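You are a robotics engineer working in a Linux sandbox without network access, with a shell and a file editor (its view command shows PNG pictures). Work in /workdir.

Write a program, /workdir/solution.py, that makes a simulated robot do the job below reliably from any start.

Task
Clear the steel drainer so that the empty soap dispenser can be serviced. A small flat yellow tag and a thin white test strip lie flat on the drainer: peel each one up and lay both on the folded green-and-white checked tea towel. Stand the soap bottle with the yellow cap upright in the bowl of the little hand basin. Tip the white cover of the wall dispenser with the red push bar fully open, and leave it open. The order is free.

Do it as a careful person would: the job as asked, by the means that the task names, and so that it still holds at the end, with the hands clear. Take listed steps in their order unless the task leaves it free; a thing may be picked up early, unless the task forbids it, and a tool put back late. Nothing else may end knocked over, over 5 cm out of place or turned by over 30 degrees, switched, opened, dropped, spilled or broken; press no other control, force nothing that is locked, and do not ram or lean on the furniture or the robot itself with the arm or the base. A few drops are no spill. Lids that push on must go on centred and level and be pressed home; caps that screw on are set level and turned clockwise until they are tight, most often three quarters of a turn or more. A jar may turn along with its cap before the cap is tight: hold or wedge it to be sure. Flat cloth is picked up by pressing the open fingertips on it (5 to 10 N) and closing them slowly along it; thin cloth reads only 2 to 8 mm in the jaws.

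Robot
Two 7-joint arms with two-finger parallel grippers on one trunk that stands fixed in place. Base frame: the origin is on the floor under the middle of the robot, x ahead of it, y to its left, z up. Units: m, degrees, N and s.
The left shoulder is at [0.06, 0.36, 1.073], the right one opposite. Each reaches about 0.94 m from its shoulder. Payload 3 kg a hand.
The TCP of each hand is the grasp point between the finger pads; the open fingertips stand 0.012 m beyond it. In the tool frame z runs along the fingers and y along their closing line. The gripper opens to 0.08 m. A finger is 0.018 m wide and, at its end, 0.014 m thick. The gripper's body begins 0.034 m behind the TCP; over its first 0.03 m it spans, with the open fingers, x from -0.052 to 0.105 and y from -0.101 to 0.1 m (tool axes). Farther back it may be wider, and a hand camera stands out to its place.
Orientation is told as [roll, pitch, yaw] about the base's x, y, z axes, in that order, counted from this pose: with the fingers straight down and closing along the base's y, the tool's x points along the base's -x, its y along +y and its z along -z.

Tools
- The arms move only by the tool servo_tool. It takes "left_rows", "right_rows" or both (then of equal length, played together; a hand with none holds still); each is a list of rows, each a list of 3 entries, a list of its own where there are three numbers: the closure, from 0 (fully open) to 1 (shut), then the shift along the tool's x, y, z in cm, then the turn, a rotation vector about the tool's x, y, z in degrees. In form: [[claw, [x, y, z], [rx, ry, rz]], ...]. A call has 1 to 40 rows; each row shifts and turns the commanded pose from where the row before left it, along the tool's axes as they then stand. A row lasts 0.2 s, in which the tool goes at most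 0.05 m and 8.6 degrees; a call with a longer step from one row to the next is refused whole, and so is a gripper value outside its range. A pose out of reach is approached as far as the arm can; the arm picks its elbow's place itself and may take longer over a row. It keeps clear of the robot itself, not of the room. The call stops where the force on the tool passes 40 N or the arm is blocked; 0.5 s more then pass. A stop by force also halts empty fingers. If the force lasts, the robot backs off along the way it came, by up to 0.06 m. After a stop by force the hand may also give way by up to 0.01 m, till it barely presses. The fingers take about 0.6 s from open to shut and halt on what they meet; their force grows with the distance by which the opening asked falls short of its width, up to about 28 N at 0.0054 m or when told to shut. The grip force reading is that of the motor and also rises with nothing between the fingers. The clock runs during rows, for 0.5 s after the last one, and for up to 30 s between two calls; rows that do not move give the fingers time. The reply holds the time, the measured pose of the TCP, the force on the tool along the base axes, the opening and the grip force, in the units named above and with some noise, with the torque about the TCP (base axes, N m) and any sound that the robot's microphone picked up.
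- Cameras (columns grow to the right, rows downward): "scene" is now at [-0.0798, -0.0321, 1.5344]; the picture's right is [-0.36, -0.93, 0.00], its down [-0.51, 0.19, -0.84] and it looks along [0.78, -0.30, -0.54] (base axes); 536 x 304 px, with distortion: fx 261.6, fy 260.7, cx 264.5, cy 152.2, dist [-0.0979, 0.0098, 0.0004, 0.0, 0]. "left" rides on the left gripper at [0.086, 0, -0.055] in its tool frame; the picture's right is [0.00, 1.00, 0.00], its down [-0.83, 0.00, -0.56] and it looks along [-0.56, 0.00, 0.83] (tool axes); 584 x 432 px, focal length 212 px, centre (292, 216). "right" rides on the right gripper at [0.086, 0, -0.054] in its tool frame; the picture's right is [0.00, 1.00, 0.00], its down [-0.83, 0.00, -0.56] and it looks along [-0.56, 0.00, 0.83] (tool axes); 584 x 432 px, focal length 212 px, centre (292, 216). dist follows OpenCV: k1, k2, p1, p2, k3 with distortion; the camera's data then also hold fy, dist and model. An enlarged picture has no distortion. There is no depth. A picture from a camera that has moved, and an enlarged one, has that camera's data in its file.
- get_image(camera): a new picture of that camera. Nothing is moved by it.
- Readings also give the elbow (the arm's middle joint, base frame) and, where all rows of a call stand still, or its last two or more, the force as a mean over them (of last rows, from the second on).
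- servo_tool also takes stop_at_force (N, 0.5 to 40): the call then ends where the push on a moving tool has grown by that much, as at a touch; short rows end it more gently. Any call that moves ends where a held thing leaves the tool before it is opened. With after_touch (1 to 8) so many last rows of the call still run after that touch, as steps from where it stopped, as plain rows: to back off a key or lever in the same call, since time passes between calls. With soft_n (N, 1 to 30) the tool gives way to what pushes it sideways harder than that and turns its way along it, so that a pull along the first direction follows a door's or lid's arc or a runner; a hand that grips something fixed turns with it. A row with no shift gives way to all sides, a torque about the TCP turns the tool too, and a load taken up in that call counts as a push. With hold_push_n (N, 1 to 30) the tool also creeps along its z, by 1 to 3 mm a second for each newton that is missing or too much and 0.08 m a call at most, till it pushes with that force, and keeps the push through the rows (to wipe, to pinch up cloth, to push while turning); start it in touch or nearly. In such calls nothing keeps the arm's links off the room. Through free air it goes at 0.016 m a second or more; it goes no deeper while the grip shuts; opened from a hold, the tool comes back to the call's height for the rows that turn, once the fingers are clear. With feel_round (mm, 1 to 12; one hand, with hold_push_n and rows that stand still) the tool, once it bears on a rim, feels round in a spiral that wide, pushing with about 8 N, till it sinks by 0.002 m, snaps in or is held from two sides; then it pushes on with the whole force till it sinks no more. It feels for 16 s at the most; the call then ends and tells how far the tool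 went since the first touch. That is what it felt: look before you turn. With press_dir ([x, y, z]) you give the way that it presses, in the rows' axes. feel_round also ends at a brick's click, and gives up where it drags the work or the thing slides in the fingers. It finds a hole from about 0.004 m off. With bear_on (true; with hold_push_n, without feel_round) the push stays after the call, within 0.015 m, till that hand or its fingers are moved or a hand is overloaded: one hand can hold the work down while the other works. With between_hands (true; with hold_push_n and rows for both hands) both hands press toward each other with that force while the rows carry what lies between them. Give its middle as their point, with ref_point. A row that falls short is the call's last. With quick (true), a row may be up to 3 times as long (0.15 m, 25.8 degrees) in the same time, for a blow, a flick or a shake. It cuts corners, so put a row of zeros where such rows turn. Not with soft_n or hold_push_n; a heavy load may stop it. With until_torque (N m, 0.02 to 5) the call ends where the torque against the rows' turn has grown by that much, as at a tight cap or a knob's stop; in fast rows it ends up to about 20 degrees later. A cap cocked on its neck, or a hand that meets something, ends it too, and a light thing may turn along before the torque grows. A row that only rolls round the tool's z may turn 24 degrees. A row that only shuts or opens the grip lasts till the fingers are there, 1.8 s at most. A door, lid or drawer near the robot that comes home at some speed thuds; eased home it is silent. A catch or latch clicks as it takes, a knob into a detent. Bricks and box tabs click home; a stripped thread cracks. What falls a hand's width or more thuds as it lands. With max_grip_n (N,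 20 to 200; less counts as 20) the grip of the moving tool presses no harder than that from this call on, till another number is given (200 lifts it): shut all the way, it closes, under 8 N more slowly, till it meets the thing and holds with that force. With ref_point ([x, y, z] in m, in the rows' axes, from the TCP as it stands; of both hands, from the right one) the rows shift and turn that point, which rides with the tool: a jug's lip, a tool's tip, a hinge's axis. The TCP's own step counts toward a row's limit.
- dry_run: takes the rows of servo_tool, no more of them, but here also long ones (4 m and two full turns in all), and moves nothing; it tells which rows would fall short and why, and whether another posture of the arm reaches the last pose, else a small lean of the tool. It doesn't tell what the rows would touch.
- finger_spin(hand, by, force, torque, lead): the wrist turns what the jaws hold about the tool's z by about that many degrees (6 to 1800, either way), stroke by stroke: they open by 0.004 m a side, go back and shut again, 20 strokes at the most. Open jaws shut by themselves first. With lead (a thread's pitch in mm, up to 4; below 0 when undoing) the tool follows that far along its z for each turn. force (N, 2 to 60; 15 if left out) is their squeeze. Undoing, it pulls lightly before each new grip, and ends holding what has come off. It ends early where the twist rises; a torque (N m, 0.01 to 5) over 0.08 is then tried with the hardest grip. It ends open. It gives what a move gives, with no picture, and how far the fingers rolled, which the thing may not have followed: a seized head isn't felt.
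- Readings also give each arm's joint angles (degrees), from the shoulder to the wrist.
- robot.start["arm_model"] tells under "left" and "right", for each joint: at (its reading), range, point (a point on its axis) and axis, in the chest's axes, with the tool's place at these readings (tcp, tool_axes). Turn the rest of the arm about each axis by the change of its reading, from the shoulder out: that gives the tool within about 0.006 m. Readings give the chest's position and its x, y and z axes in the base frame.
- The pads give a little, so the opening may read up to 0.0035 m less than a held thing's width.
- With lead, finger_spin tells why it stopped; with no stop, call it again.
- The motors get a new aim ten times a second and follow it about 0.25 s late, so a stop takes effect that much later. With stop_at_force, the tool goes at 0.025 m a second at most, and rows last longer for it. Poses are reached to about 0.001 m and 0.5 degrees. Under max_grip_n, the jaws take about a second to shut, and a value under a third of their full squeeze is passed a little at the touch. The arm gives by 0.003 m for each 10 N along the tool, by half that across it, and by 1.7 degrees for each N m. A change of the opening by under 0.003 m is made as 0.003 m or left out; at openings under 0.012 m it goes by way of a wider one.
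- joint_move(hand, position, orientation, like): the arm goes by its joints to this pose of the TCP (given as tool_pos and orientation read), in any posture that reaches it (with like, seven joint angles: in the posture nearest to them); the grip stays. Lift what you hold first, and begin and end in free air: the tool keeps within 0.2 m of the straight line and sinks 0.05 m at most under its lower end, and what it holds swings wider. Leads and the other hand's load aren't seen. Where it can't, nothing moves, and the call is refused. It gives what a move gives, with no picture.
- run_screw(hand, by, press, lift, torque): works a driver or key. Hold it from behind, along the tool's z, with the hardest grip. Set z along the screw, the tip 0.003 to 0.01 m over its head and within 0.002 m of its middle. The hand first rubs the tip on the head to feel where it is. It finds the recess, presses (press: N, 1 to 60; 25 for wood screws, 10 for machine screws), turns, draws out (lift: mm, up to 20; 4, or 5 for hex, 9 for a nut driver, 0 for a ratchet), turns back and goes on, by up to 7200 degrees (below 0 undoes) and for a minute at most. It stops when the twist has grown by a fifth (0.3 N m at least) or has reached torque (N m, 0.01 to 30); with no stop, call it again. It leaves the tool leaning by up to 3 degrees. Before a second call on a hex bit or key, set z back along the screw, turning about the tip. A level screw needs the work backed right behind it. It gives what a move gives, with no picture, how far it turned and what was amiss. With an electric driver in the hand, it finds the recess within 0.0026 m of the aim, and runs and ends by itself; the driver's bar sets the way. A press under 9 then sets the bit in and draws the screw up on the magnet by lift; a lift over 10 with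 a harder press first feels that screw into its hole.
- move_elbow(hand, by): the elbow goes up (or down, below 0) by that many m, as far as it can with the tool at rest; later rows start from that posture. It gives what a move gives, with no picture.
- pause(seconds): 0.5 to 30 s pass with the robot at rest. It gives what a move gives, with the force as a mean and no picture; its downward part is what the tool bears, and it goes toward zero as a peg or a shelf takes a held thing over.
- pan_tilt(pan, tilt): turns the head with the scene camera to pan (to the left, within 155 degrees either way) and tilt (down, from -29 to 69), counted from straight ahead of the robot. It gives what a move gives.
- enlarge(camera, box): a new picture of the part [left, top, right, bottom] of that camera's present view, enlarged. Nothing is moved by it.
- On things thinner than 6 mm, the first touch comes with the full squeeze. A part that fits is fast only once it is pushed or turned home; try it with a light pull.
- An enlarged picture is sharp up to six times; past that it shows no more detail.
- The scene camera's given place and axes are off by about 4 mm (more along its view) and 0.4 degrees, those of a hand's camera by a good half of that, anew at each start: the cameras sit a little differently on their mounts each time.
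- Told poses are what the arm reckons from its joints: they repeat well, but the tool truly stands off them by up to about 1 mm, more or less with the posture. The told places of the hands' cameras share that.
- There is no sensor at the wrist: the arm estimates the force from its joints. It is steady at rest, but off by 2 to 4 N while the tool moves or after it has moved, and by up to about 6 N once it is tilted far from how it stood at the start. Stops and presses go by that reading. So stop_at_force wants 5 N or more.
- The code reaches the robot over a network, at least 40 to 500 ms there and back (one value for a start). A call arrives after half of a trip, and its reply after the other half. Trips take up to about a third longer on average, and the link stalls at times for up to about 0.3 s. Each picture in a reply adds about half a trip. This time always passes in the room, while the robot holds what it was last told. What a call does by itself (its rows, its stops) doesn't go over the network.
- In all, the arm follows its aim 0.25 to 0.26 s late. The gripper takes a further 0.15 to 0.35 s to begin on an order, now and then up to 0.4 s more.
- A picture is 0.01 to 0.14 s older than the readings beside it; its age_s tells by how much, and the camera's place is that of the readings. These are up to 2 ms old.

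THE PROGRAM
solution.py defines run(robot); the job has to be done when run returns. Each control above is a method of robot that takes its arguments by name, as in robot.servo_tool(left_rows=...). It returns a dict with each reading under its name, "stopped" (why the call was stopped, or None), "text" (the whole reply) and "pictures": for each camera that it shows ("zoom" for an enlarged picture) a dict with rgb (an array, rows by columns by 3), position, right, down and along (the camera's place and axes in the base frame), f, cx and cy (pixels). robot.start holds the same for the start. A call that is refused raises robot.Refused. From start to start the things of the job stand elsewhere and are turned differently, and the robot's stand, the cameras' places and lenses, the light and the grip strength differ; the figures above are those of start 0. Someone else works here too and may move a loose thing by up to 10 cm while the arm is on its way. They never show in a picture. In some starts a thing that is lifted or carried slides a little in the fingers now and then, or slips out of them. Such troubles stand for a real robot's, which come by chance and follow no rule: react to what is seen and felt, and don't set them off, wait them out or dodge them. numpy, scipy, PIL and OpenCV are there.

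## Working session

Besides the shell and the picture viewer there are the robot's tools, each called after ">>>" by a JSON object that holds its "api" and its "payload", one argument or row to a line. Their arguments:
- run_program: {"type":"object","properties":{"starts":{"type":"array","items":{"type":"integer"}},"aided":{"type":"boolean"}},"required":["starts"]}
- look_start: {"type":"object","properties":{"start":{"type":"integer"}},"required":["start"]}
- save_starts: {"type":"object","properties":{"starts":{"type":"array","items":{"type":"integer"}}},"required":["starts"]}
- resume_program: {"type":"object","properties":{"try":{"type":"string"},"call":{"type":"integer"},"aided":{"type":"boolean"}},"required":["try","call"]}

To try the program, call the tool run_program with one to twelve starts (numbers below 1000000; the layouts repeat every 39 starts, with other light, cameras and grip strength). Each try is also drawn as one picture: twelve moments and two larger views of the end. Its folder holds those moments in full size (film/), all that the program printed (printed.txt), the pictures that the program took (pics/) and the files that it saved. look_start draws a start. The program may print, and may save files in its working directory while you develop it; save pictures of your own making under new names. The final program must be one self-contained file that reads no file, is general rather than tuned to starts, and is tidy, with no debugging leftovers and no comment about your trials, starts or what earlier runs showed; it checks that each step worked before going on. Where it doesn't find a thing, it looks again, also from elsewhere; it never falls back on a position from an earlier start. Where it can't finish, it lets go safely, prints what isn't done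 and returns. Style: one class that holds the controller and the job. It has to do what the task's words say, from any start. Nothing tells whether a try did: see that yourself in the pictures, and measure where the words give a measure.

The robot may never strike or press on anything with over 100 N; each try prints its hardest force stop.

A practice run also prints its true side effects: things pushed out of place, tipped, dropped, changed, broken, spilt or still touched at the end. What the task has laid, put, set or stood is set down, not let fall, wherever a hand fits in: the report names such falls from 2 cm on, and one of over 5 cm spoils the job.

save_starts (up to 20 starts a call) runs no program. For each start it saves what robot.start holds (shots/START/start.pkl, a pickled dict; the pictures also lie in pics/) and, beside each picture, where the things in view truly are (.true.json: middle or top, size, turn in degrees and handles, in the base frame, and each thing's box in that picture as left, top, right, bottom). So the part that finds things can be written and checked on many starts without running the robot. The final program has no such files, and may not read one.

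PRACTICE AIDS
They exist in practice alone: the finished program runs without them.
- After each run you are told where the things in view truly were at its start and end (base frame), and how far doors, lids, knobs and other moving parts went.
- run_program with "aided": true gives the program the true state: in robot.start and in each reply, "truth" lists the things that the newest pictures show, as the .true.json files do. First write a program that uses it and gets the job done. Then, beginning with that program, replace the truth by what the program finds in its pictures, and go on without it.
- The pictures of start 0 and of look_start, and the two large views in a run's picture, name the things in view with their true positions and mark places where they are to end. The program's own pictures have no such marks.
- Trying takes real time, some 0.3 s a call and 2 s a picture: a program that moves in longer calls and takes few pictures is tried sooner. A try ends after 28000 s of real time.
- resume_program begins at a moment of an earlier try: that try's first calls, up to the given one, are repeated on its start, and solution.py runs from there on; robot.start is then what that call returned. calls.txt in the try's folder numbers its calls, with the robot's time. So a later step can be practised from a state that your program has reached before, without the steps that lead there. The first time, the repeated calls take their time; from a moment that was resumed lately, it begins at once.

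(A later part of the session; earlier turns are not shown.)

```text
SURVEY {'towel': ([-0.22, 0.385, 0.911], -79), 'bottle': ([-0.17, -0.103, 0.78], -128), 'tag': ([-0.193, 0.409, 0.929], -64), 'strip': ([-0.243, 0.382, 0.929], -49)} 0.0
=== WORK cover
  t209.1 joint r [-0.4651 -0.0776  1.4434] q [-21, -44, 11, 96, -14, 138, -29] F [ 0.8 -1.   0.2] g 0.0197 0.0 clr 0.085 dq 1
  t210.7 joint r [-0.4301 -0.0846  1.3452] q [-28, -42, 21, 118, -26, 136, -29] F [-0.5 -1.3 -0.7] g 0.0197 0.0 clr 0.083 dq 2
  t212.3 joint r [-0.3166 -0.1073  1.3105] q [-25, -40, 21, 133, -50, 113, -35] F [ 0.1 -0.1 -1. ] g 0.0197 0.0 clr 0.087 dq 1
  t213.9 joint r [-0.2328 -0.0704  1.2536] q [-22, -38, 21, 149, -74, 89, -40] F [-2.  -0.4  0.2] g 0.0197 0.1 clr 0.072 dq 0
  t215.6 joint r [-0.2181 -0.0007  1.1298] q [-18, -38, 18, 166, -102, 62, -44] F [-1.3 -0.9  0.5] g 0.0197 0.0 clr 0.057 dq 5
  t217.0 servo r [-0.218  -0.0009  1.13  ] q [-18, -38, 18, 166, -102, 62, -45] F [-1.1 -0.8  0.2] g 0.0 34.8 clr 0.057
  t219.1 servo r [-0.1336  0.0204  1.1302] q [-24, -18, 18, 151, -106, 67, -42] F [-1.6  0.1  0.6] g 0.0 35.1 clr 0.042
  t222.0 servo r [-0.0886  0.0005  1.1303] q [-27, -14, 14, 146, -113, 64, -40] F [-0.2 -1.2  0.9] g 0.0 34.8 clr 0.002
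  t230.8 servo r [-0.2612  0.0001  1.3579] q [-14, -55, 14, 150, -81, 62, -84] F [-2.8 -2.2 -2.1] g 0.0 35.1 clr -0.007
  t233.6 servo r [-0.2594 -0.0001  1.4335] q [-14, -53, 12, 139, -79, 63, -93] F [-0.4 -1.1 -0.6] g 0.0 34.5 clr -0.009
  t237.7 servo r [-0.2548 -0.0004  1.4585] q [-14, -51, 11, 135, -78, 62, -96] F [-1.8 -0.1 -0.4] g 0.0 35.2 clr -0.012 stopped in row 16 (right hand): the force on the tool change..
  t240.3 servo r [-0.2795 -0.0005  1.4576] q [-13, -54, 12, 137, -76, 64, -98] F [-1.1 -1.2  0.3] g 0.0 34.9 clr 0.011
  t241.9 servo r [-0.3445 -0.0006  1.4587] q [-10, -62, 17, 140, -70, 70, -102] F [-1.3  0.6  1.9] g 0.0 35.0 clr 0.069
=== END cover real 46
  t244.1 joint r [-0.4207  0.0102  1.4606] q [3, -58, 18, 124, -47, 94, -81] F [-0.6 -0.4  0.6] g 0.0 34.9 clr 0.091 dq 0
  t245.8 joint r [-0.4463 -0.0663  1.4953] q [-6, -52, 9, 100, -23, 117, -55] F [ 2.  -0.6  0.9] g 0.0 35.1 clr 0.078 dq 0
  t247.5 joint r [-0.5217 -0.1151  1.5403] q [-14, -45, 0, 75, -1, 140, -29] F [-0.2  0.6  0.2] g 0.0 34.6 clr 0.091 dq 1
SURVEY {'towel': ([-0.22, 0.385, 0.911], -79), 'bottle': ([-0.17, -0.103, 0.78], -128), 'tag': ([-0.193, 0.409, 0.929], -64), 'strip': ([-0.243, 0.382, 0.929], -49)} 85.0
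The job is done.

start 37: the program ran to its end; ended at 253 s after 180 calls; force stops 0; side effects: none; picture: runs/022_start37/film.png
truly, at the start (base frame, m): plastic code tag middle [0.473, -0.227, 0.913], turned -43.0 degrees; folded tea towel middle [0.957, -0.172, 0.92], turned -64.0 degrees; sanitiser test stick middle [0.67, 0.047, 0.914], turned -145.0 degrees; hand soap refill middle [0.652, -0.225, 0.984], turned 108.0 degrees; hand basin top [0.482, -0.675, 0.78], turned -135.0 degrees; hand soap dispenser cover middle [0.616, -0.698, 1.306], turned to 0.0 degrees (shut 0.0, open 85.0)
truly, at the end (base frame, m): plastic code tag middle [0.926, -0.146, 0.93], turned 25.0 degrees; folded tea towel middle [0.957, -0.171, 0.92], turned -65.0 degrees; sanitiser test stick middle [0.965, -0.189, 0.931], turned -155.0 degrees; hand soap refill middle [0.463, -0.693, 0.852], turned 73.0 degrees; hand soap dispenser cover middle [0.588, -0.67, 1.448], turned to 85.0 degrees (shut 0.0, open 85.0); hand soap push bar middle [0.498, -0.58, 1.475], slid to -0.0 (shut 0.0, open 0.012)
truly, parts that move: hand soap dispenser cover turns from 0 (shut) to 85 (open) degrees: 0 at the start, 0 to 85 on the way, 85 at the end; hand sanitiser push bar slides from 0 (shut) to 12 (open) mm: -0 at the start, -0 to -0 on the way, -0 at the end; hand soap push bar slides from 0 (shut) to 12 (open) mm: -0 at the start, -0 to -0 on the way, -0 at the end; hand sanitiser dispenser cover turns from 0 (shut) to 85 (open) degrees: 0 at the start, 0 to 0 on the way, 0 at the end; right door of the right wall cupboard slides from 0 (shut) to 380 (open) mm: 0 at the start, 0 to 0 on the way, 0 at the end
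8, 116, -24] F [-0.7  1.4  2. ] g 0.0196 0.0 clr 0.060 dq 33
  t211.9 joint r [-0.3182 -0.129   1.4663] q [1, -36, -4, 118, -78, 103, -28] F [-0.3  0.   3. ] g 0.0196 0.0 clr 0.050 dq 0
  t213.0 joint r [-0.2944 -0.1129  1.449 ] q [-10, -38, 2, 128, -87, 90, -34] F [1.1 0.1 3.3] g 0.0196 0.1 clr 0.066 dq 1
  t214.0 joint r [-0.2734 -0.0931  1.4065] q [-19, -39, 6, 138, -96, 77, -38] F [1.2 0.8 3.7] g 0.0196 0.0 clr 0.103 dq 1
  t215.1 joint r [-0.2587 -0.0793  1.3346] q [-28, -41, 11, 148, -106, 65, -43] F [-0.4  0.9  3.6] g 0.0196 0.1 clr 0.090 dq 0
  t216.1 joint r [-0.2253 -0.0327  1.2412] q [-31, -32, 14, 151, -116, 58, -37] F [0.6 0.9 3.2] g 0.0196 0.0 clr 0.103 dq 1
  t217.2 joint r [-0.2182  0.0006  1.1301] q [-29, -20, 18, 152, -113, 61, -39] F [2.2 0.2 2.8] g 0.0196 0.1 clr 0.091 dq 13
  t218.5 servo r [-0.218   0.0001  1.1299] q [-29, -20, 18, 152, -113, 61, -39] F [2.1 0.1 2.8] g 0.0 32.7 clr 0.091
  t220.3 servo r [-0.1373  0.0102  1.13  ] q [-32, -9, 12, 140, -131, 52, -33] F [1.  1.1 2.4] g 0.0 32.2 clr 0.052
  t223.0 servo r [-0.0879 -0.0004  1.1299] q [-34, -2, 10, 132, -135, 50, -32] F [-1.7  0.4  0. ] g 0.0 32.1 clr 0.009
  t231.6 servo r [-0.2614 -0.0002  1.3582] q [-31, -44, 9, 142, -98, 33, -74] F [ 2.1  0.9 -1.5] g 0.0 32.6 clr 0.006
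  t234.2 servo r [-0.2601 -0.0011  1.4339] q [-29, -42, 6, 133, -87, 33, -88] F [ 1.3  1.5 -1.4] g 0.0 32.3 clr 0.004
  t237.9 servo r [-0.2545  0.0005  1.4587] q [-28, -40, 6, 129, -84, 34, -92] F [-0.1  0.  -1.3] g 0.0 32.1 clr -0.002 stopped in row 16 (right hand): the force on the tool change..
  t240.2 servo r [-0.2792 -0.0005  1.4574] q [-27, -45, 7, 132, -82, 35, -94] F [2.2 1.2 1.3] g 0.0 31.9 clr 0.023
  t241.7 servo r [-0.3447  0.0013  1.459 ] q [-23, -55, 9, 138, -76, 40, -100] F [ 1.9 -0.4  0.4] g 0.0 32.2 clr 0.079
=== END cover real 45
  t243.2 joint r [-0.3748 -0.0954  1.5431] q [-17, -53, 4, 120, -56, 68, -83] F [1.1 3.  1.7] g 0.0 33.0 clr 0.109 dq 0
  t244.6 joint r [-0.4352 -0.152   1.5548] q [-11, -51, -1, 101, -37, 95, -66] F [0.7 1.6 1.6] g 0.0 32.6 clr 0.130 dq 0
  t246.0 joint r [-0.5294 -0.1712  1.5511] q [-5, -49, -6, 83, -18, 123, -49] F [-0.8  1.1  2. ] g 0.0 32.2 clr 0.141 dq 0
  t247.2 joint r [-0.6227 -0.1151  1.5396] q [-14, -45, 0, 75, 0, 140, -29] F [0.6 0.5 2. ] g 0.0 32.5 clr 0.090 dq 1
SURVEY {'towel': ([-0.19, 0.614, 0.911], -20), 'bottle': ([-0.17, -0.105, 0.78], 118), 'tag': ([-0.229, 0.61, 0.929], 70), 'strip': ([-0.171, 0.607, 0.929], -110)} 85.0
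The job is done.

start 1: the program ran to its end; ended at 224 s after 139 calls; force stops 0; side effects: none; picture: runs/022_start1/film.png
truly, at the start (base frame, m): plastic code tag middle [0.267, -0.176, 0.913], turned 114.0 degrees; folded tea towel middle [0.795, -0.239, 0.92], turned 158.0 degrees; sanitiser test stick middle [0.528, 0.049, 0.914], turned 100.0 degrees; hand soap refill middle [0.354, -0.344, 0.984], turned -49.0 degrees; hand basin top [0.34, -0.746, 0.78], turned -135.0 degrees; hand soap dispenser cover middle [0.474, -0.768, 1.306], turned to 0.0 degrees (shut 0.0, open 85.0)
truly, at the end (base frame, m): plastic code tag middle [0.765, -0.261, 0.93], turned 143.0 degrees; folded tea towel middle [0.795, -0.239, 0.92], turned 158.0 degrees; sanitiser test stick middle [0.805, -0.219, 0.931], turned 128.0 degrees; hand soap refill middle [0.301, -0.786, 0.852], turned -15.0 degrees; hand basin top [0.34, -0.746, 0.78], turned -135.0 degrees; hand soap dispenser cover middle [0.447, -0.741, 1.448], turned to 85.0 degrees (shut 0.0, open 85.0)
truly, parts that move: hand soap dispenser cover turns from 0 (shut) to 85 (open) degrees: 0 at the start, 0 to 85 on the way, 85 at the end; hand soap push bar slides from 0 (shut) to 12 (open) mm: -0 at the start, -0 to -0 on the way, -0 at the end; hand sanitiser push bar slides from 0 (shut) to 12 (open) mm: -0 at the start, -0 to -0 on the way, -0 at the end; hand sanitiser dispenser cover turns from 0 (shut) to 85 (open) degrees: 0 at the start, 0 to 0 on the way, 0 at the end
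   0.0998  1.4914] q [-15, -54, -26, 139, 98, 72, -9] F [0.8 0.3 1.5] g 0.0198 0.0 clr 0.076 dq 3
  t178.2 joint r [-0.2681  0.1038  1.4   ] q [-9, -55, -30, 149, 108, 57, -3] F [2.4 1.6 3.2] g 0.0198 0.1 clr 0.134 dq 1
  t179.4 joint r [-0.2475  0.1141  1.2803] q [-5, -56, -32, 159, 119, 43, 3] F [2.3 2.3 0.4] g 0.0198 0.0 clr 0.104 dq 1
  t180.6 joint r [-0.2208  0.0457  1.213 ] q [-2, -58, -45, 161, 128, 35, 4] F [1.7 2.  0.3] g 0.0198 0.0 clr 0.055 dq 2
  t181.7 joint r [-0.2181 -0.0006  1.1298] q [-5, -56, -54, 164, 137, 32, 12] F [1.  2.4 0.2] g 0.0198 0.0 clr 0.021 dq 3
  t183.2 servo r [-0.218  -0.0005  1.13  ] q [-5, -56, -54, 164, 137, 31, 11] F [ 1.4  2.4 -0.2] g 0.0 29.4 clr 0.021
  t184.9 servo r [-0.1332 -0.0208  1.1241] q [10, -41, -66, 151, 134, 39, 16] F [1.  2.7 0.2] g 0.0 29.8 clr 0.013
  t187.8 servo r [-0.0872  0.0002  1.1294] q [20, -33, -71, 144, 139, 43, 17] F [ 1.4  0.7 -0.1] g 0.0 29.6 clr 0.011
  t196.4 servo r [-0.2605  0.0004  1.3578] q [-5, -65, -25, 142, 144, -2, 28] F [ 2.4  0.3 -1.6] g 0.0 30.1 clr -0.010
  t199.1 servo r [-0.26   -0.0001  1.4335] q [1, -61, -23, 129, 142, -11, 32] F [-2.5  1.  -2.8] g 0.0 29.9 clr -0.011
  t202.9 servo r [-0.2556 -0.0001  1.4562] q [4, -59, -23, 124, 140, -14, 32] F [-2.3  2.5 -4. ] g 0.0 29.6 clr -0.015 stopped in row 16 (right hand): the force on the tool change..
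  t205.4 servo r [-0.2782  0.0012  1.4546] q [1, -61, -20, 127, 142, -15, 33] F [1.1 1.9 1.4] g 0.0 29.2 clr 0.007
  t206.8 servo r [-0.3463 -0.0006  1.4562] q [0, -70, -14, 130, 143, -22, 34] F [1.1 1.6 0.6] g 0.0 29.4 clr 0.068
=== END cover real 52
  t208.7 joint r [-0.4326  0.0216  1.6303] q [-14, -69, 0, 123, 122, -3, 33] F [2.2 0.5 0.5] g 0.0 29.9 clr 0.120 dq 1
  t210.2 joint r [-0.544   0.0689  1.7538] q [-9, -67, 0, 113, 97, 25, 19] F [ 4.2  0.5 -0.5] g 0.0 30.0 clr 0.135 dq 1
  t211.7 joint r [-0.6534  0.1217  1.7627] q [-6, -66, 0, 104, 72, 53, 7] F [3.4 0.  1.7] g 0.0 29.3 clr 0.125 dq 2
  t213.2 joint r [-0.6986  0.1365  1.6934] q [-3, -64, 0, 94, 47, 82, -4] F [2.1 2.2 1.9] g 0.0 29.1 clr 0.110 dq 2
  t215.5 joint r [-0.6848  0.0813  1.6079] q [-1, -62, 0, 85, 23, 111, -16] F [1.3 2.6 1.4] g 0.0 29.4 clr 0.091 dq 2
  t217.1 joint r [-0.6718 -0.0355  1.5448] q [1, -60, 0, 75, 0, 140, -29] F [0.9 2.5 0.6] g 0.0 29.8 clr 0.101 dq 1
SURVEY {'towel': ([-0.206, 0.602, 0.911], 203), 'bottle': ([-0.168, -0.134, 0.78], 30), 'tag': ([-0.211, 0.565, 0.929], 188), 'strip': ([-0.213, 0.623, 0.929], 173)} 85.0
The job is done.

start 11: the program ran to its end; ended at 233 s after 127 calls; force stops 0; side effects: none; picture: runs/022_start11/film.png
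truly, at the start (base frame, m): plastic code tag middle [0.38, 0.277, 0.913], turned 140.0 degrees; folded tea towel middle [0.324, 0.531, 0.92], turned 122.0 degrees; sanitiser test stick middle [0.269, 0.34, 0.914], turned -57.0 degrees; hand soap refill middle [0.614, 0.287, 0.984], turned 8.0 degrees; hand basin top [0.718, -0.137, 0.78], turned -90.0 degrees; hand soap dispenser cover middle [0.829, -0.058, 1.306], turned to 0.0 degrees (shut 0.0, open 85.0); hand sanitiser push bar middle [0.791, -0.236, 1.18], slid to -0.0 (shut 0.0, open 0.012); hand sanitiser dispenser cover middle [0.829, -0.236, 1.306], turned to 0.0 degrees (shut 0.0, open 85.0); hand soap push bar middle [0.791, -0.058, 1.18], slid to -0.0 (shut 0.0, open 0.012); upper linen drawer middle [0.573, -0.74, 1.074], slid to 0.0 (shut 0.0, open 0.336)
truly, at the end (base frame, m): plastic code tag middle [0.341, 0.565, 0.93], turned 137.0 degrees; folded tea towel middle [0.324, 0.531, 0.92], turned 121.0 degrees; sanitiser test stick middle [0.306, 0.518, 0.931], turned -29.0 degrees; hand soap refill middle [0.718, -0.162, 0.852], turned -63.0 degrees; hand soap dispenser cover middle [0.79, -0.058, 1.448], turned to 85.0 degrees (shut 0.0, open 85.0); upper linen drawer middle [0.573, -0.74, 1.074], slid to 0.0 (shut 0.0, open 0.336)
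truly, parts that move: hand soap dispenser cover turns from 0 (shut) to 85 (open) degrees: 0 at the start, 0 to 85 on the way, 85 at the end; hand sanitiser push bar slides from 0 (shut) to 12 (open) mm: -0 at the start, -0 to -0 on the way, -0 at the end; hand sanitiser dispenser cover turns from 0 (shut) to 85 (open) degrees: 0 at the start, 0 to 0 on the way, 0 at the end; hand soap push bar slides from 0 (shut) to 12 (open) mm: -0 at the start, -0 to -0 on the way, -0 at the end; upper linen drawer slides from 0 (shut) to 336 (open) mm: 0 at the start, 0 to 0 on the way, 0 at the end
rip': ([-0.581, 0.576, 0.929], -29)} 0.0
=== WORK cover
  t177.4 joint r [-0.4105 -0.4063  1.3473] q [-7, -24, 5, 107, -27, 93, -31] F [-2.2 -0.3 -2. ] g 0.0799 0.0 clr 0.092 dq 0
  t179.1 joint r [-0.3221 -0.3491  1.3627] q [0, -18, 11, 109, -54, 81, -32] F [-1.6  0.8 -1. ] g 0.0799 0.1 clr 0.066 dq 0
  t180.8 joint r [-0.2537 -0.2076  1.3676] q [3, -12, 20, 111, -80, 68, -34] F [-4.9  1.3 -1.4] g 0.0799 0.1 clr 0.082 dq 4
  t182.5 joint r [-0.2525 -0.0107  1.3319] q [8, -6, 28, 113, -107, 55, -36] F [-4.9 -0.2 -2.2] g 0.0799 0.0 clr 0.143 dq 5
  t184.0 joint r [-0.2186  0.0001  1.1293] q [20, 9, 15, 120, -126, 56, -40] F [-4.6  1.   0.1] g 0.0799 0.1 clr 0.095 dq 8
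  t186.4 servo r [-0.2184 -0.0005  1.1296] q [20, 9, 15, 120, -126, 56, -41] F [-4.6  1.3 -0.7] g 0.0 32.8 clr 0.094
  t189.0 servo r [-0.138   0.0001  1.1303] q [16, 19, 12, 106, -138, 45, -37] F [-3.2  1.  -1.7] g 0.0 33.2 clr 0.055
  t192.2 servo r [-0.0888 -0.0002  1.1305] q [16, 26, 12, 94, -138, 41, -40] F [-4.7  1.3 -0.9] g 0.0 33.3 clr 0.016
  t201.8 servo r [-0.26    0.0004  1.3576] q [17, -10, 13, 112, -109, 32, -65] F [-3.1  2.2 -2.8] g 0.0 32.9 clr 0.017
  t204.7 servo r [-0.2585  0.0005  1.433 ] q [17, -9, 12, 104, -96, 29, -80] F [-4.1  0.7 -2.1] g 0.0 33.1 clr 0.016
  t208.7 servo r [-0.256   0.0006  1.4587] q [17, -8, 12, 100, -92, 29, -86] F [-3.3  1.2 -4.5] g 0.0 32.8 clr 0.012 stopped in row 16 (right hand): the force on the tool change..
  t211.4 servo r [-0.2811  0.0009  1.4574] q [18, -12, 12, 105, -92, 30, -85] F [-5.   0.3 -1.3] g 0.0 33.3 clr 0.038
  t213.1 servo r [-0.3456  0.0005  1.4587] q [19, -22, 14, 114, -88, 32, -86] F [-2.2  1.3 -1.2] g 0.0 34.1 clr 0.102
=== END cover real 76
  t215.4 joint r [-0.3913 -0.1235  1.6131] q [20, -28, 12, 103, -86, 57, -74] F [-5.8  2.3 -0.7] g 0.0 34.0 clr 0.141 dq 2
  t217.8 joint r [-0.4984 -0.2655  1.705 ] q [23, -32, 9, 92, -85, 83, -62] F [-4.7  0.   0.5] g 0.0 33.0 clr 0.148 dq 1
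  t220.3 joint r [-0.4558 -0.3469  1.5655] q [10, -32, 6, 96, -56, 90, -51] F [-3.3  0.  -1. ] g 0.0 33.5 clr 0.147 dq 1
  t222.0 joint r [-0.4637 -0.3907  1.4397] q [-2, -31, 3, 101, -28, 98, -40] F [-1.1 -1.3 -1.8] g 0.0 32.9 clr 0.134 dq 0
  t223.8 joint r [-0.4884 -0.3927  1.3605] q [-14, -30, 0, 105, 0, 105, -30] F [ 1.9  0.  -1.7] g 0.0 33.7 clr 0.129 dq 1
SURVEY {'towel': ([-0.563, 0.589, 0.911], 121), 'bottle': ([-0.169, -0.104, 0.78], -63), 'tag': ([-0.546, 0.623, 0.929], 137), 'strip': ([-0.581, 0.576, 0.929], -29)} 85.0
The job is done.

start 14: the program ran to its end; ended at 195 s after 128 calls; force stops 0; side effects: none; picture: runs/022_start14/film.png
truly, at the start (base frame, m): plastic code tag middle [0.836, 0.014, 0.913], turned 142.0 degrees; folded tea towel middle [0.893, 0.27, 0.92], turned 60.0 degrees; sanitiser test stick middle [0.709, 0.021, 0.914], turned 98.0 degrees; hand soap refill middle [0.89, -0.155, 0.984], turned 149.0 degrees; hand basin top [0.623, -0.463, 0.78], turned -135.0 degrees; hand soap dispenser cover middle [0.757, -0.485, 1.306], turned to 0.0 degrees (shut 0.0, open 85.0)
truly, at the end (base frame, m): plastic code tag middle [0.857, 0.249, 0.93], turned 149.0 degrees; folded tea towel middle [0.893, 0.27, 0.92], turned 60.0 degrees; sanitiser test stick middle [0.905, 0.289, 0.931], turned 120.0 degrees; hand soap refill middle [0.604, -0.481, 0.852], turned 114.0 degrees; hand soap dispenser cover middle [0.73, -0.458, 1.448], turned to 85.0 degrees (shut 0.0, open 85.0); hand soap push bar middle [0.639, -0.367, 1.475], slid to -0.0 (shut 0.0, open 0.012)
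truly, parts that move: hand soap dispenser cover turns from 0 (shut) to 85 (open) degrees: 0 at the start, 0 to 85 on the way, 85 at the end; hand sanitiser dispenser cover turns from 0 (shut) to 85 (open) degrees: 0 at the start, 0 to 0 on the way, 0 at the end; hand soap push bar slides from 0 (shut) to 12 (open) mm: -0 at the start, -0 to -0 on the way, -0 at the end; hand sanitiser push bar slides from 0 (shut) to 12 (open) mm: -0 at the start, -0 to -0 on the way, -0 at the end
929], 165)} 0.0
=== WORK cover
  t145.5 joint r [-0.3549 -0.2657  1.4216] q [8, -34, -8, 99, -23, 113, -35] F [-0.7 -0.3 -0.1] g 0.0598 0.1 clr 0.107 dq 1
  t147.0 joint r [-0.2793 -0.1082  1.3506] q [31, -23, -16, 108, -45, 90, -40] F [-2.   0.4  2.6] g 0.0598 0.1 clr 0.094 dq 1
  t148.5 joint r [-0.2674 -0.0218  1.3714] q [44, -18, -20, 110, -71, 82, -40] F [-2.8  0.8  2.3] g 0.0598 0.1 clr 0.089 dq 1
  t149.9 joint r [-0.3176  0.092   1.3897] q [50, -12, -20, 111, -96, 73, -40] F [-1.8  0.4  3.9] g 0.0598 0.1 clr 0.079 dq 4
  t151.6 joint r [-0.4323  0.2022  1.3792] q [60, -6, -22, 113, -122, 65, -40] F [-2.8 -2.3  3.2] g 0.0598 0.1 clr 0.098 dq 5
  t153.9 joint r [-0.2181  0.0009  1.1298] q [54, -8, -43, 139, -126, 62, -41] F [-1.8  1.3  3. ] g 0.0598 0.0 clr 0.002 dq 12
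  t156.5 servo r [-0.218  -0.0001  1.1297] q [54, -9, -43, 139, -126, 62, -41] F [-2.1  0.8  3.5] g 0.0 20.4 clr 0.001
  t158.5 servo r [-0.1383  0.      1.1305] q [49, 7, -46, 125, -117, 57, -40] F [-0.6  0.8  2.7] g 0.0 20.8 clr 0.046
  t161.3 servo r [-0.0877 -0.0004  1.1302] q [43, 14, -47, 117, -118, 49, -37] F [-3.4 -0.   3.3] g 0.0 20.1 clr 0.015
  t170.0 servo r [-0.2609 -0.0004  1.3581] q [56, -24, -31, 125, -106, 76, -76] F [-2.4  1.4  2.2] g 0.0 19.9 clr 0.017
  t172.7 servo r [-0.2598  0.0003  1.4337] q [57, -24, -30, 116, -103, 75, -85] F [-3.3  1.3  2.8] g 0.0 20.5 clr 0.017
  t176.4 servo r [-0.2546  0.0002  1.4584] q [58, -24, -32, 112, -103, 74, -88] F [-2.7  3.1  3. ] g 0.0 20.6 clr 0.011 stopped in row 15 (right hand): the force on the tool change..
  t178.9 servo r [-0.2795 -0.0004  1.4578] q [58, -25, -28, 114, -102, 78, -88] F [-1.8 -1.1  3. ] g 0.0 20.5 clr 0.036
  t180.3 servo r [-0.345   0.0004  1.4587] q [59, -27, -20, 117, -99, 86, -88] F [-2.3  0.9  4.6] g 0.0 20.7 clr 0.069
=== END cover real 54
  t182.8 joint r [-0.3855 -0.1055  1.5571] q [47, -37, -7, 106, -77, 89, -73] F [-1.1 -0.4  3. ] g 0.0 20.6 clr 0.071 dq 1
  t184.3 joint r [-0.4924 -0.2108  1.6326] q [39, -46, 6, 96, -57, 94, -57] F [-1.3  0.6  2.5] g 0.0 20.9 clr 0.078 dq 1
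  t186.7 joint r [-0.4646 -0.2904  1.529 ] q [12, -46, 3, 93, -28, 114, -44] F [-1.   1.3  2.5] g 0.0 20.4 clr 0.117 dq 1
  t188.3 joint r [-0.5216 -0.3354  1.4775] q [-14, -45, 0, 90, 0, 135, -29] F [ 0.8  1.1 -0.4] g 0.0 20.4 clr 0.117 dq 1
SURVEY {'towel': ([-0.496, 0.631, 0.911], 105), 'bottle': ([-0.17, -0.105, 0.78], 159), 'tag': ([-0.507, 0.59, 0.929], 194), 'strip': ([-0.501, 0.653, 0.929], 165)} 85.0
The job is done.

start 25: the program ran to its end; ended at 212 s after 126 calls; force stops 0; side effects: none; picture: runs/022_start25/film.png
truly, at the start (base frame, m): plastic code tag middle [0.547, -0.19, 0.913], turned -45.0 degrees; folded tea towel middle [0.701, 0.194, 0.92], turned -155.0 degrees; sanitiser test stick middle [0.399, -0.192, 0.914], turned 164.0 degrees; hand soap refill middle [0.501, -0.04, 0.984], turned 163.0 degrees; hand soap dispenser cover middle [0.879, -0.408, 1.306], turned to 0.0 degrees (shut 0.0, open 85.0)
truly, at the end (base frame, m): plastic code tag middle [0.681, 0.163, 0.93], turned -50.0 degrees; folded tea towel middle [0.701, 0.194, 0.92], turned -155.0 degrees; sanitiser test stick middle [0.721, 0.204, 0.931], turned 145.0 degrees; hand soap refill middle [0.77, -0.512, 0.852], turned 130.0 degrees; hand soap dispenser cover middle [0.84, -0.408, 1.448], turned to 85.0 degrees (shut 0.0, open 85.0); hand soap push bar middle [0.712, -0.408, 1.475], slid to -0.0 (shut 0.0, open 0.012); hand sanitiser dispenser cover middle [0.879, -0.586, 1.306], turned to 0.0 degrees (shut 0.0, open 85.0); hand sanitiser push bar middle [0.841, -0.586, 1.18], slid to -0.0 (shut 0.0, open 0.012)
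truly, parts that move: hand soap dispenser cover turns from 0 (shut) to 85 (open) degrees: 0 at the start, 0 to 85 on the way, 85 at the end; hand sanitiser dispenser cover turns from 0 (shut) to 85 (open) degrees: 0 at the start, 0 to 0 on the way, 0 at the end; hand sanitiser push bar slides from 0 (shut) to 12 (open) mm: -0 at the start, -0 to -0 on the way, -0 at the end; hand soap push bar slides from 0 (shut) to 12 (open) mm: -0 at the start, -0 to -0 on the way, -0 at the end
216, 0.612, 0.929], 145)} 0.0
=== WORK cover
  t162.8 joint r [-0.4696 -0.2336  1.3442] q [-24, -12, 1, 97, -29, 92, -28] F [1.1 0.2 0.3] g 0.0602 0.1 clr 0.139 dq 1
  t164.3 joint r [-0.4083 -0.2512  1.3476] q [-23, -10, 6, 104, -57, 79, -27] F [ 1.4  0.7 -1.4] g 0.0602 0.1 clr 0.109 dq 2
  t165.9 joint r [-0.3209 -0.2036  1.3425] q [-20, -7, 10, 110, -85, 66, -26] F [ 1.9 -0.4  0.5] g 0.0602 0.0 clr 0.107 dq 3
  t167.4 joint r [-0.245  -0.0943  1.2921] q [-18, -5, 14, 117, -114, 53, -24] F [ 2.1 -1.2 -1.1] g 0.0602 0.0 clr 0.098 dq 4
  t169.1 joint r [-0.2178  0.0002  1.1296] q [-15, 4, 15, 125, -144, 45, -28] F [ 1.7  0.7 -0.9] g 0.0602 0.1 clr 0.088 dq 5
  t171.0 servo r [-0.2182 -0.0001  1.1299] q [-15, 4, 15, 125, -144, 45, -28] F [ 2.  -0.6 -2.3] g 0.0 33.3 clr 0.088
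  t173.0 servo r [-0.1336  0.0206  1.1299] q [-8, 17, 10, 108, -140, 43, -34] F [ 3.1  3.1 -2.8] g 0.0 33.6 clr 0.042
  t175.8 servo r [-0.0886  0.001   1.1297] q [-8, 25, 9, 96, -141, 40, -36] F [ 1.5  0.5 -1.5] g 0.0 33.4 clr 0.002
  t184.5 servo r [-0.262  -0.0018  1.3588] q [-12, -14, 6, 115, -120, 20, -56] F [ 1.9  0.3 -5.2] g 0.0 33.5 clr -0.007
  t187.4 servo r [-0.2607 -0.0017  1.4345] q [-13, -14, 6, 107, -103, 16, -76] F [ 1.8  1.7 -2.4] g 0.0 33.3 clr -0.008
  t191.2 servo r [-0.254  -0.0004  1.4585] q [-13, -12, 6, 104, -95, 17, -84] F [ 0.6 -1.7 -3.7] g 0.0 33.3 clr -0.013 stopped in row 15 (right hand): the force on the tool change..
  t193.7 servo r [-0.2791 -0.0004  1.4584] q [-13, -17, 5, 108, -95, 16, -83] F [ 3.2  0.7 -2.4] g 0.0 33.6 clr 0.009
  t195.2 servo r [-0.3438 -0.001   1.4574] q [-13, -28, 3, 119, -93, 14, -85] F [ 3.4  1.3 -2.8] g 0.0 33.4 clr 0.068
=== END cover real 47
  t197.6 joint r [-0.4046 -0.1125  1.5343] q [-16, -32, -1, 116, -92, 26, -68] F [ 1.3  1.4 -2.4] g 0.0 33.4 clr 0.102 dq 0
  t198.9 joint r [-0.5008 -0.2108  1.596 ] q [-19, -36, -6, 112, -90, 37, -50] F [ 1.6  1.1 -1.1] g 0.0 33.5 clr 0.121 dq 1
  t200.4 joint r [-0.5185 -0.2732  1.538 ] q [-22, -29, -4, 105, -60, 60, -43] F [ 0.5  2.7 -1.4] g 0.0 34.1 clr 0.132 dq 0
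  t202.2 joint r [-0.5168 -0.2585  1.4391] q [-25, -22, -3, 97, -30, 83, -36] F [1.7 3.3 0.4] g 0.0 33.6 clr 0.153 dq 1
  t204.5 joint r [-0.4995 -0.1705  1.3715] q [-29, -15, -1, 90, 0, 105, -30] F [0.  2.3 0.1] g 0.0 33.2 clr 0.164 dq 1
SURVEY {'towel': ([-0.236, 0.602, 0.911], -155), 'bottle': ([-0.167, -0.104, 0.78], 130), 'tag': ([-0.256, 0.571, 0.929], -50), 'strip': ([-0.216, 0.612, 0.929], 145)} 85.0
The job is done.

start 17: the program ran to its end; ended at 260 s after 139 calls; force stops 0; side effects: none; picture: runs/022_start17/film.png
truly, at the start (base frame, m): plastic code tag middle [0.057, 0.775, 0.913], turned -6.0 degrees; folded tea towel middle [0.259, 1.055, 0.92], turned 91.0 degrees; sanitiser test stick middle [0.11, 0.627, 0.914], turned 151.0 degrees; hand soap refill middle [0.306, 0.759, 0.984], turned -127.0 degrees; hand basin top [0.746, 0.623, 0.78], turned -45.0 degrees; hand soap dispenser cover middle [0.768, 0.757, 1.306], turned to 0.0 degrees (shut 0.0, open 85.0); right door of the right wall cupboard middle [0.192, 0.902, 1.834], slid to 0.0 (shut 0.0, open 0.38)
truly, at the end (base frame, m): plastic code tag middle [0.254, 1.014, 0.93], turned 1.0 degrees; folded tea towel middle [0.259, 1.055, 0.92], turned 91.0 degrees; sanitiser test stick middle [0.257, 1.077, 0.931], turned -149.0 degrees; hand soap refill middle [0.764, 0.605, 0.852], turned -162.0 degrees; hand soap dispenser cover middle [0.741, 0.73, 1.448], turned to 85.0 degrees (shut 0.0, open 85.0)
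truly, parts that move: hand soap dispenser cover turns from 0 (shut) to 85 (open) degrees: 0 at the start, 0 to 85 on the way, 85 at the end; right door of the right wall cupboard slides from 0 (shut) to 380 (open) mm: 0 at the start, 0 to 0 on the way, 0 at the end; hand soap push bar slides from 0 (shut) to 12 (open) mm: -0 at the start, -0 to -0 on the way, -0 at the end; hand sanitiser push bar slides from 0 (shut) to 12 (open) mm: -0 at the start, -0 to -0 on the way, -0 at the end; hand sanitiser dispenser cover turns from 0 (shut) to 85 (open) degrees: 0 at the start, 0 to 0 on the way, 0 at the end; towel dispenser cover turns from 0 (shut) to 54 (open) degrees: 0 at the start, 0 to 0 on the way, 0 at the end
0.3] g 0.0198 0.0 clr 0.107 dq 13
  t207.7 servo l [-0.2181 -0.0004  1.1301] q [-21, 3, -2, 125, -158, 40, -17] F [0.8 0.2 0. ] g 0.0 25.0 clr 0.108
  t210.2 servo l [-0.1375  0.0011  1.1297] q [-22, 15, -3, 109, -147, 39, -26] F [ 1.6 -0.6 -0.4] g 0.0 25.4 clr 0.054
  t213.0 servo l [-0.0893 -0.0008  1.13  ] q [-24, 23, -4, 97, -146, 34, -27] F [ 0.8  0.2 -0.9] g 0.0 25.0 clr 0.016
  t221.9 servo l [-0.2601  0.001   1.3584] q [-21, -13, -3, 115, -118, 24, -60] F [ 1.8 -0.9 -1.6] g 0.0 24.4 clr 0.016
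  t224.7 servo l [-0.2587  0.0006  1.4341] q [-22, -13, -3, 107, -102, 20, -78] F [ 1.3 -0.3 -0.8] g 0.0 24.6 clr 0.016
  t228.7 servo l [-0.2542 -0.0004  1.4584] q [-21, -12, -4, 104, -96, 20, -84] F [ 1.  -1.  -2.1] g 0.0 25.1 clr 0.012 stopped in row 16 (left hand): the force on the tool changed..
  t231.3 servo l [-0.2798 -0.0006  1.4579] q [-21, -16, -3, 108, -96, 22, -84] F [ 1.3 -0.3 -0.9] g 0.0 25.5 clr 0.037
  t233.1 servo l [-0.3445 -0.0003  1.4579] q [-20, -27, 0, 118, -94, 25, -86] F [ 1.6 -1.1 -1. ] g 0.0 25.0 clr 0.101
=== END cover real 50
  t236.0 joint l [-0.4349  0.1908  1.627 ] q [-21, -43, -10, 115, -115, 29, -70] F [ 2.3 -0.4 -0.2] g 0.0 24.6 clr 0.099 dq 0
  t237.6 joint l [-0.6032  0.3956  1.7211] q [-25, -59, -19, 112, -135, 32, -53] F [ 2.3  0.  -2.2] g 0.0 24.8 clr 0.110 dq 2
  t239.2 joint l [-0.6204  0.4391  1.7643] q [-34, -51, -17, 101, -110, 39, -55] F [ 3.3  0.3 -2.3] g 0.0 24.6 clr 0.096 dq 1
  t241.6 joint l [-0.6264  0.4727  1.7878] q [-47, -41, -14, 90, -84, 44, -57] F [ 0.7 -0.1 -1.1] g 0.0 25.3 clr 0.097 dq 1
  t243.2 joint l [-0.6156  0.4991  1.7934] q [-57, -32, -12, 78, -60, 50, -57] F [ 2.1 -1.1 -0.5] g 0.0 24.5 clr 0.116 dq 1
  t244.8 joint l [-0.5889  0.5251  1.7856] q [-70, -22, -10, 67, -34, 55, -58] F [ 1.7 -0.8 -1.3] g 0.0 24.9 clr 0.153 dq 0
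  t246.4 joint l [-0.7821  0.4634  1.7577] q [-84, -38, -3, 72, -41, 80, -53] F [ 1.4 -0.1 -2. ] g 0.0 24.3 clr 0.058 dq 2
  t248.7 joint l [-0.9147  0.3154  1.6952] q [-100, -53, 5, 76, -45, 104, -48] F [ 1.   1.1 -1.2] g 0.0 25.1 clr 0.063 dq 2
  t250.3 joint l [-0.9099  0.2234  1.6371] q [-108, -57, 3, 68, -24, 122, -38] F [ 0.9  0.5 -0.3] g 0.0 25.4 clr 0.084 dq 2
  t251.9 joint l [-0.8693  0.1105  1.5843] q [-117, -60, 2, 60, -2, 140, -27] F [ 1.9 -1.2 -0.3] g 0.0 24.8 clr 0.112 dq 3
SURVEY {'towel': ([-0.208, 0.571, 0.911], 46), 'bottle': ([-0.169, -0.104, 0.78], -207), 'tag': ([-0.24, 0.546, 0.929], -44), 'strip': ([-0.194, 0.588, 0.929], -194)} 85.0
The job is done.
```

```bash
cd /workdir; for d in $(ls -d runs/* | tail -12); do echo "#### $d"; grep -E 'Trouble|Giving|Not done|job is done|MOVED|Error|leant|touch|left the|slip|thud|sound' $d/printed.txt | sed 's/q \[[^]]*\]//; s/np.float64//g; s/array//g' | cut -c1-260; done
```

```text
#### runs/022_start1
The job is done.
#### runs/022_start11
The job is done.
#### runs/022_start14
The job is done.
#### runs/022_start17
  t101.5 servo l [-0.2325  0.5452  0.9584]  F [1.  0.8 1. ] g 0.0081 0.2 clr 0.079 stopped in row 16 (left hand): the held thing left the tool; the commanded pose is now the measured one
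Trouble: the tag is not in the fingers.
The job is done.
#### runs/022_start2
The job is done.
#### runs/022_start20
  t36.7 servo r [-0.311   0.2995  1.0889]  F [-1.   1.6  0. ] g 0.0 18.5 clr 0.038 stopped in row 6 (right hand): the held thing left the tool; the commanded pose is now the measured one
Trouble: the bottle is not in the fingers.
  t113.4 servo l [-0.2901  0.438   0.9574]  F [-0.4  0.6 -0.2] g 0.017 0.1 clr 0.078 stopped in row 17 (left hand): the held thing left the tool; the commanded pose is now the measured one
Trouble: the tag is not in the fingers.
  t210.4 servo l [-0.3978  0.5615  0.9616]  F [-0.2  1.7  1.4] g 0.0 18.6 clr 0.075 stopped in row 9 (left hand): the held thing left the tool; the commanded pose is now the measured one
Trouble: the strip is not in the fingers.
Trouble: the right arm does not reach the planned posture.
The job is done.
#### runs/022_start25
  t90.7 servo l [-0.2622  0.5789  0.9563]  F [-1.   0.1 -0.3] g 0.0 33.1 clr 0.076 stopped in row 1 (left hand): the held thing left the tool; the commanded pose is now the measured one
Trouble: the tag is not in the fingers.
The job is done.
#### runs/022_start27
MOVED tag Thing(at=([-0.6392,  0.2249,  0.912 ]), yaw=(-1.9722220547535922)) Thing(at=([-0.6138,  0.2376,  0.912 ]), yaw=(-1.9722220547535922))
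The job is done.
#### runs/022_start31
MOVED tag Thing(at=([-0.6357,  0.4038,  0.912 ]), yaw=(-1.4311699866353504)) Thing(at=([-0.6215,  0.3811,  0.912 ]), yaw=(-1.4311699866353504))
The job is done.
#### runs/022_start37
  t80.5 servo r [-0.2523  0.5798  0.9617]  F [-1.2  0.6 -0.9] g 0.0 32.2 clr 0.068 stopped in row 22 (right hand): the held thing left the tool; the commanded pose is now the measured one
Trouble: the tag is not in the fingers.
Trouble: the right arm does not reach the planned posture.
The job is done.
#### runs/022_start8
  t96.1 servo r [-0.2563  0.3597  0.9594]  F [ 0.1 -0.7  0.3] g 0.0183 0.1 clr 0.079 stopped in row 12 (right hand): the held thing left the tool; the commanded pose is now the measured one
Trouble: the tag is not in the fingers.
The job is done.
#### runs/022_start9
The job is done.
```

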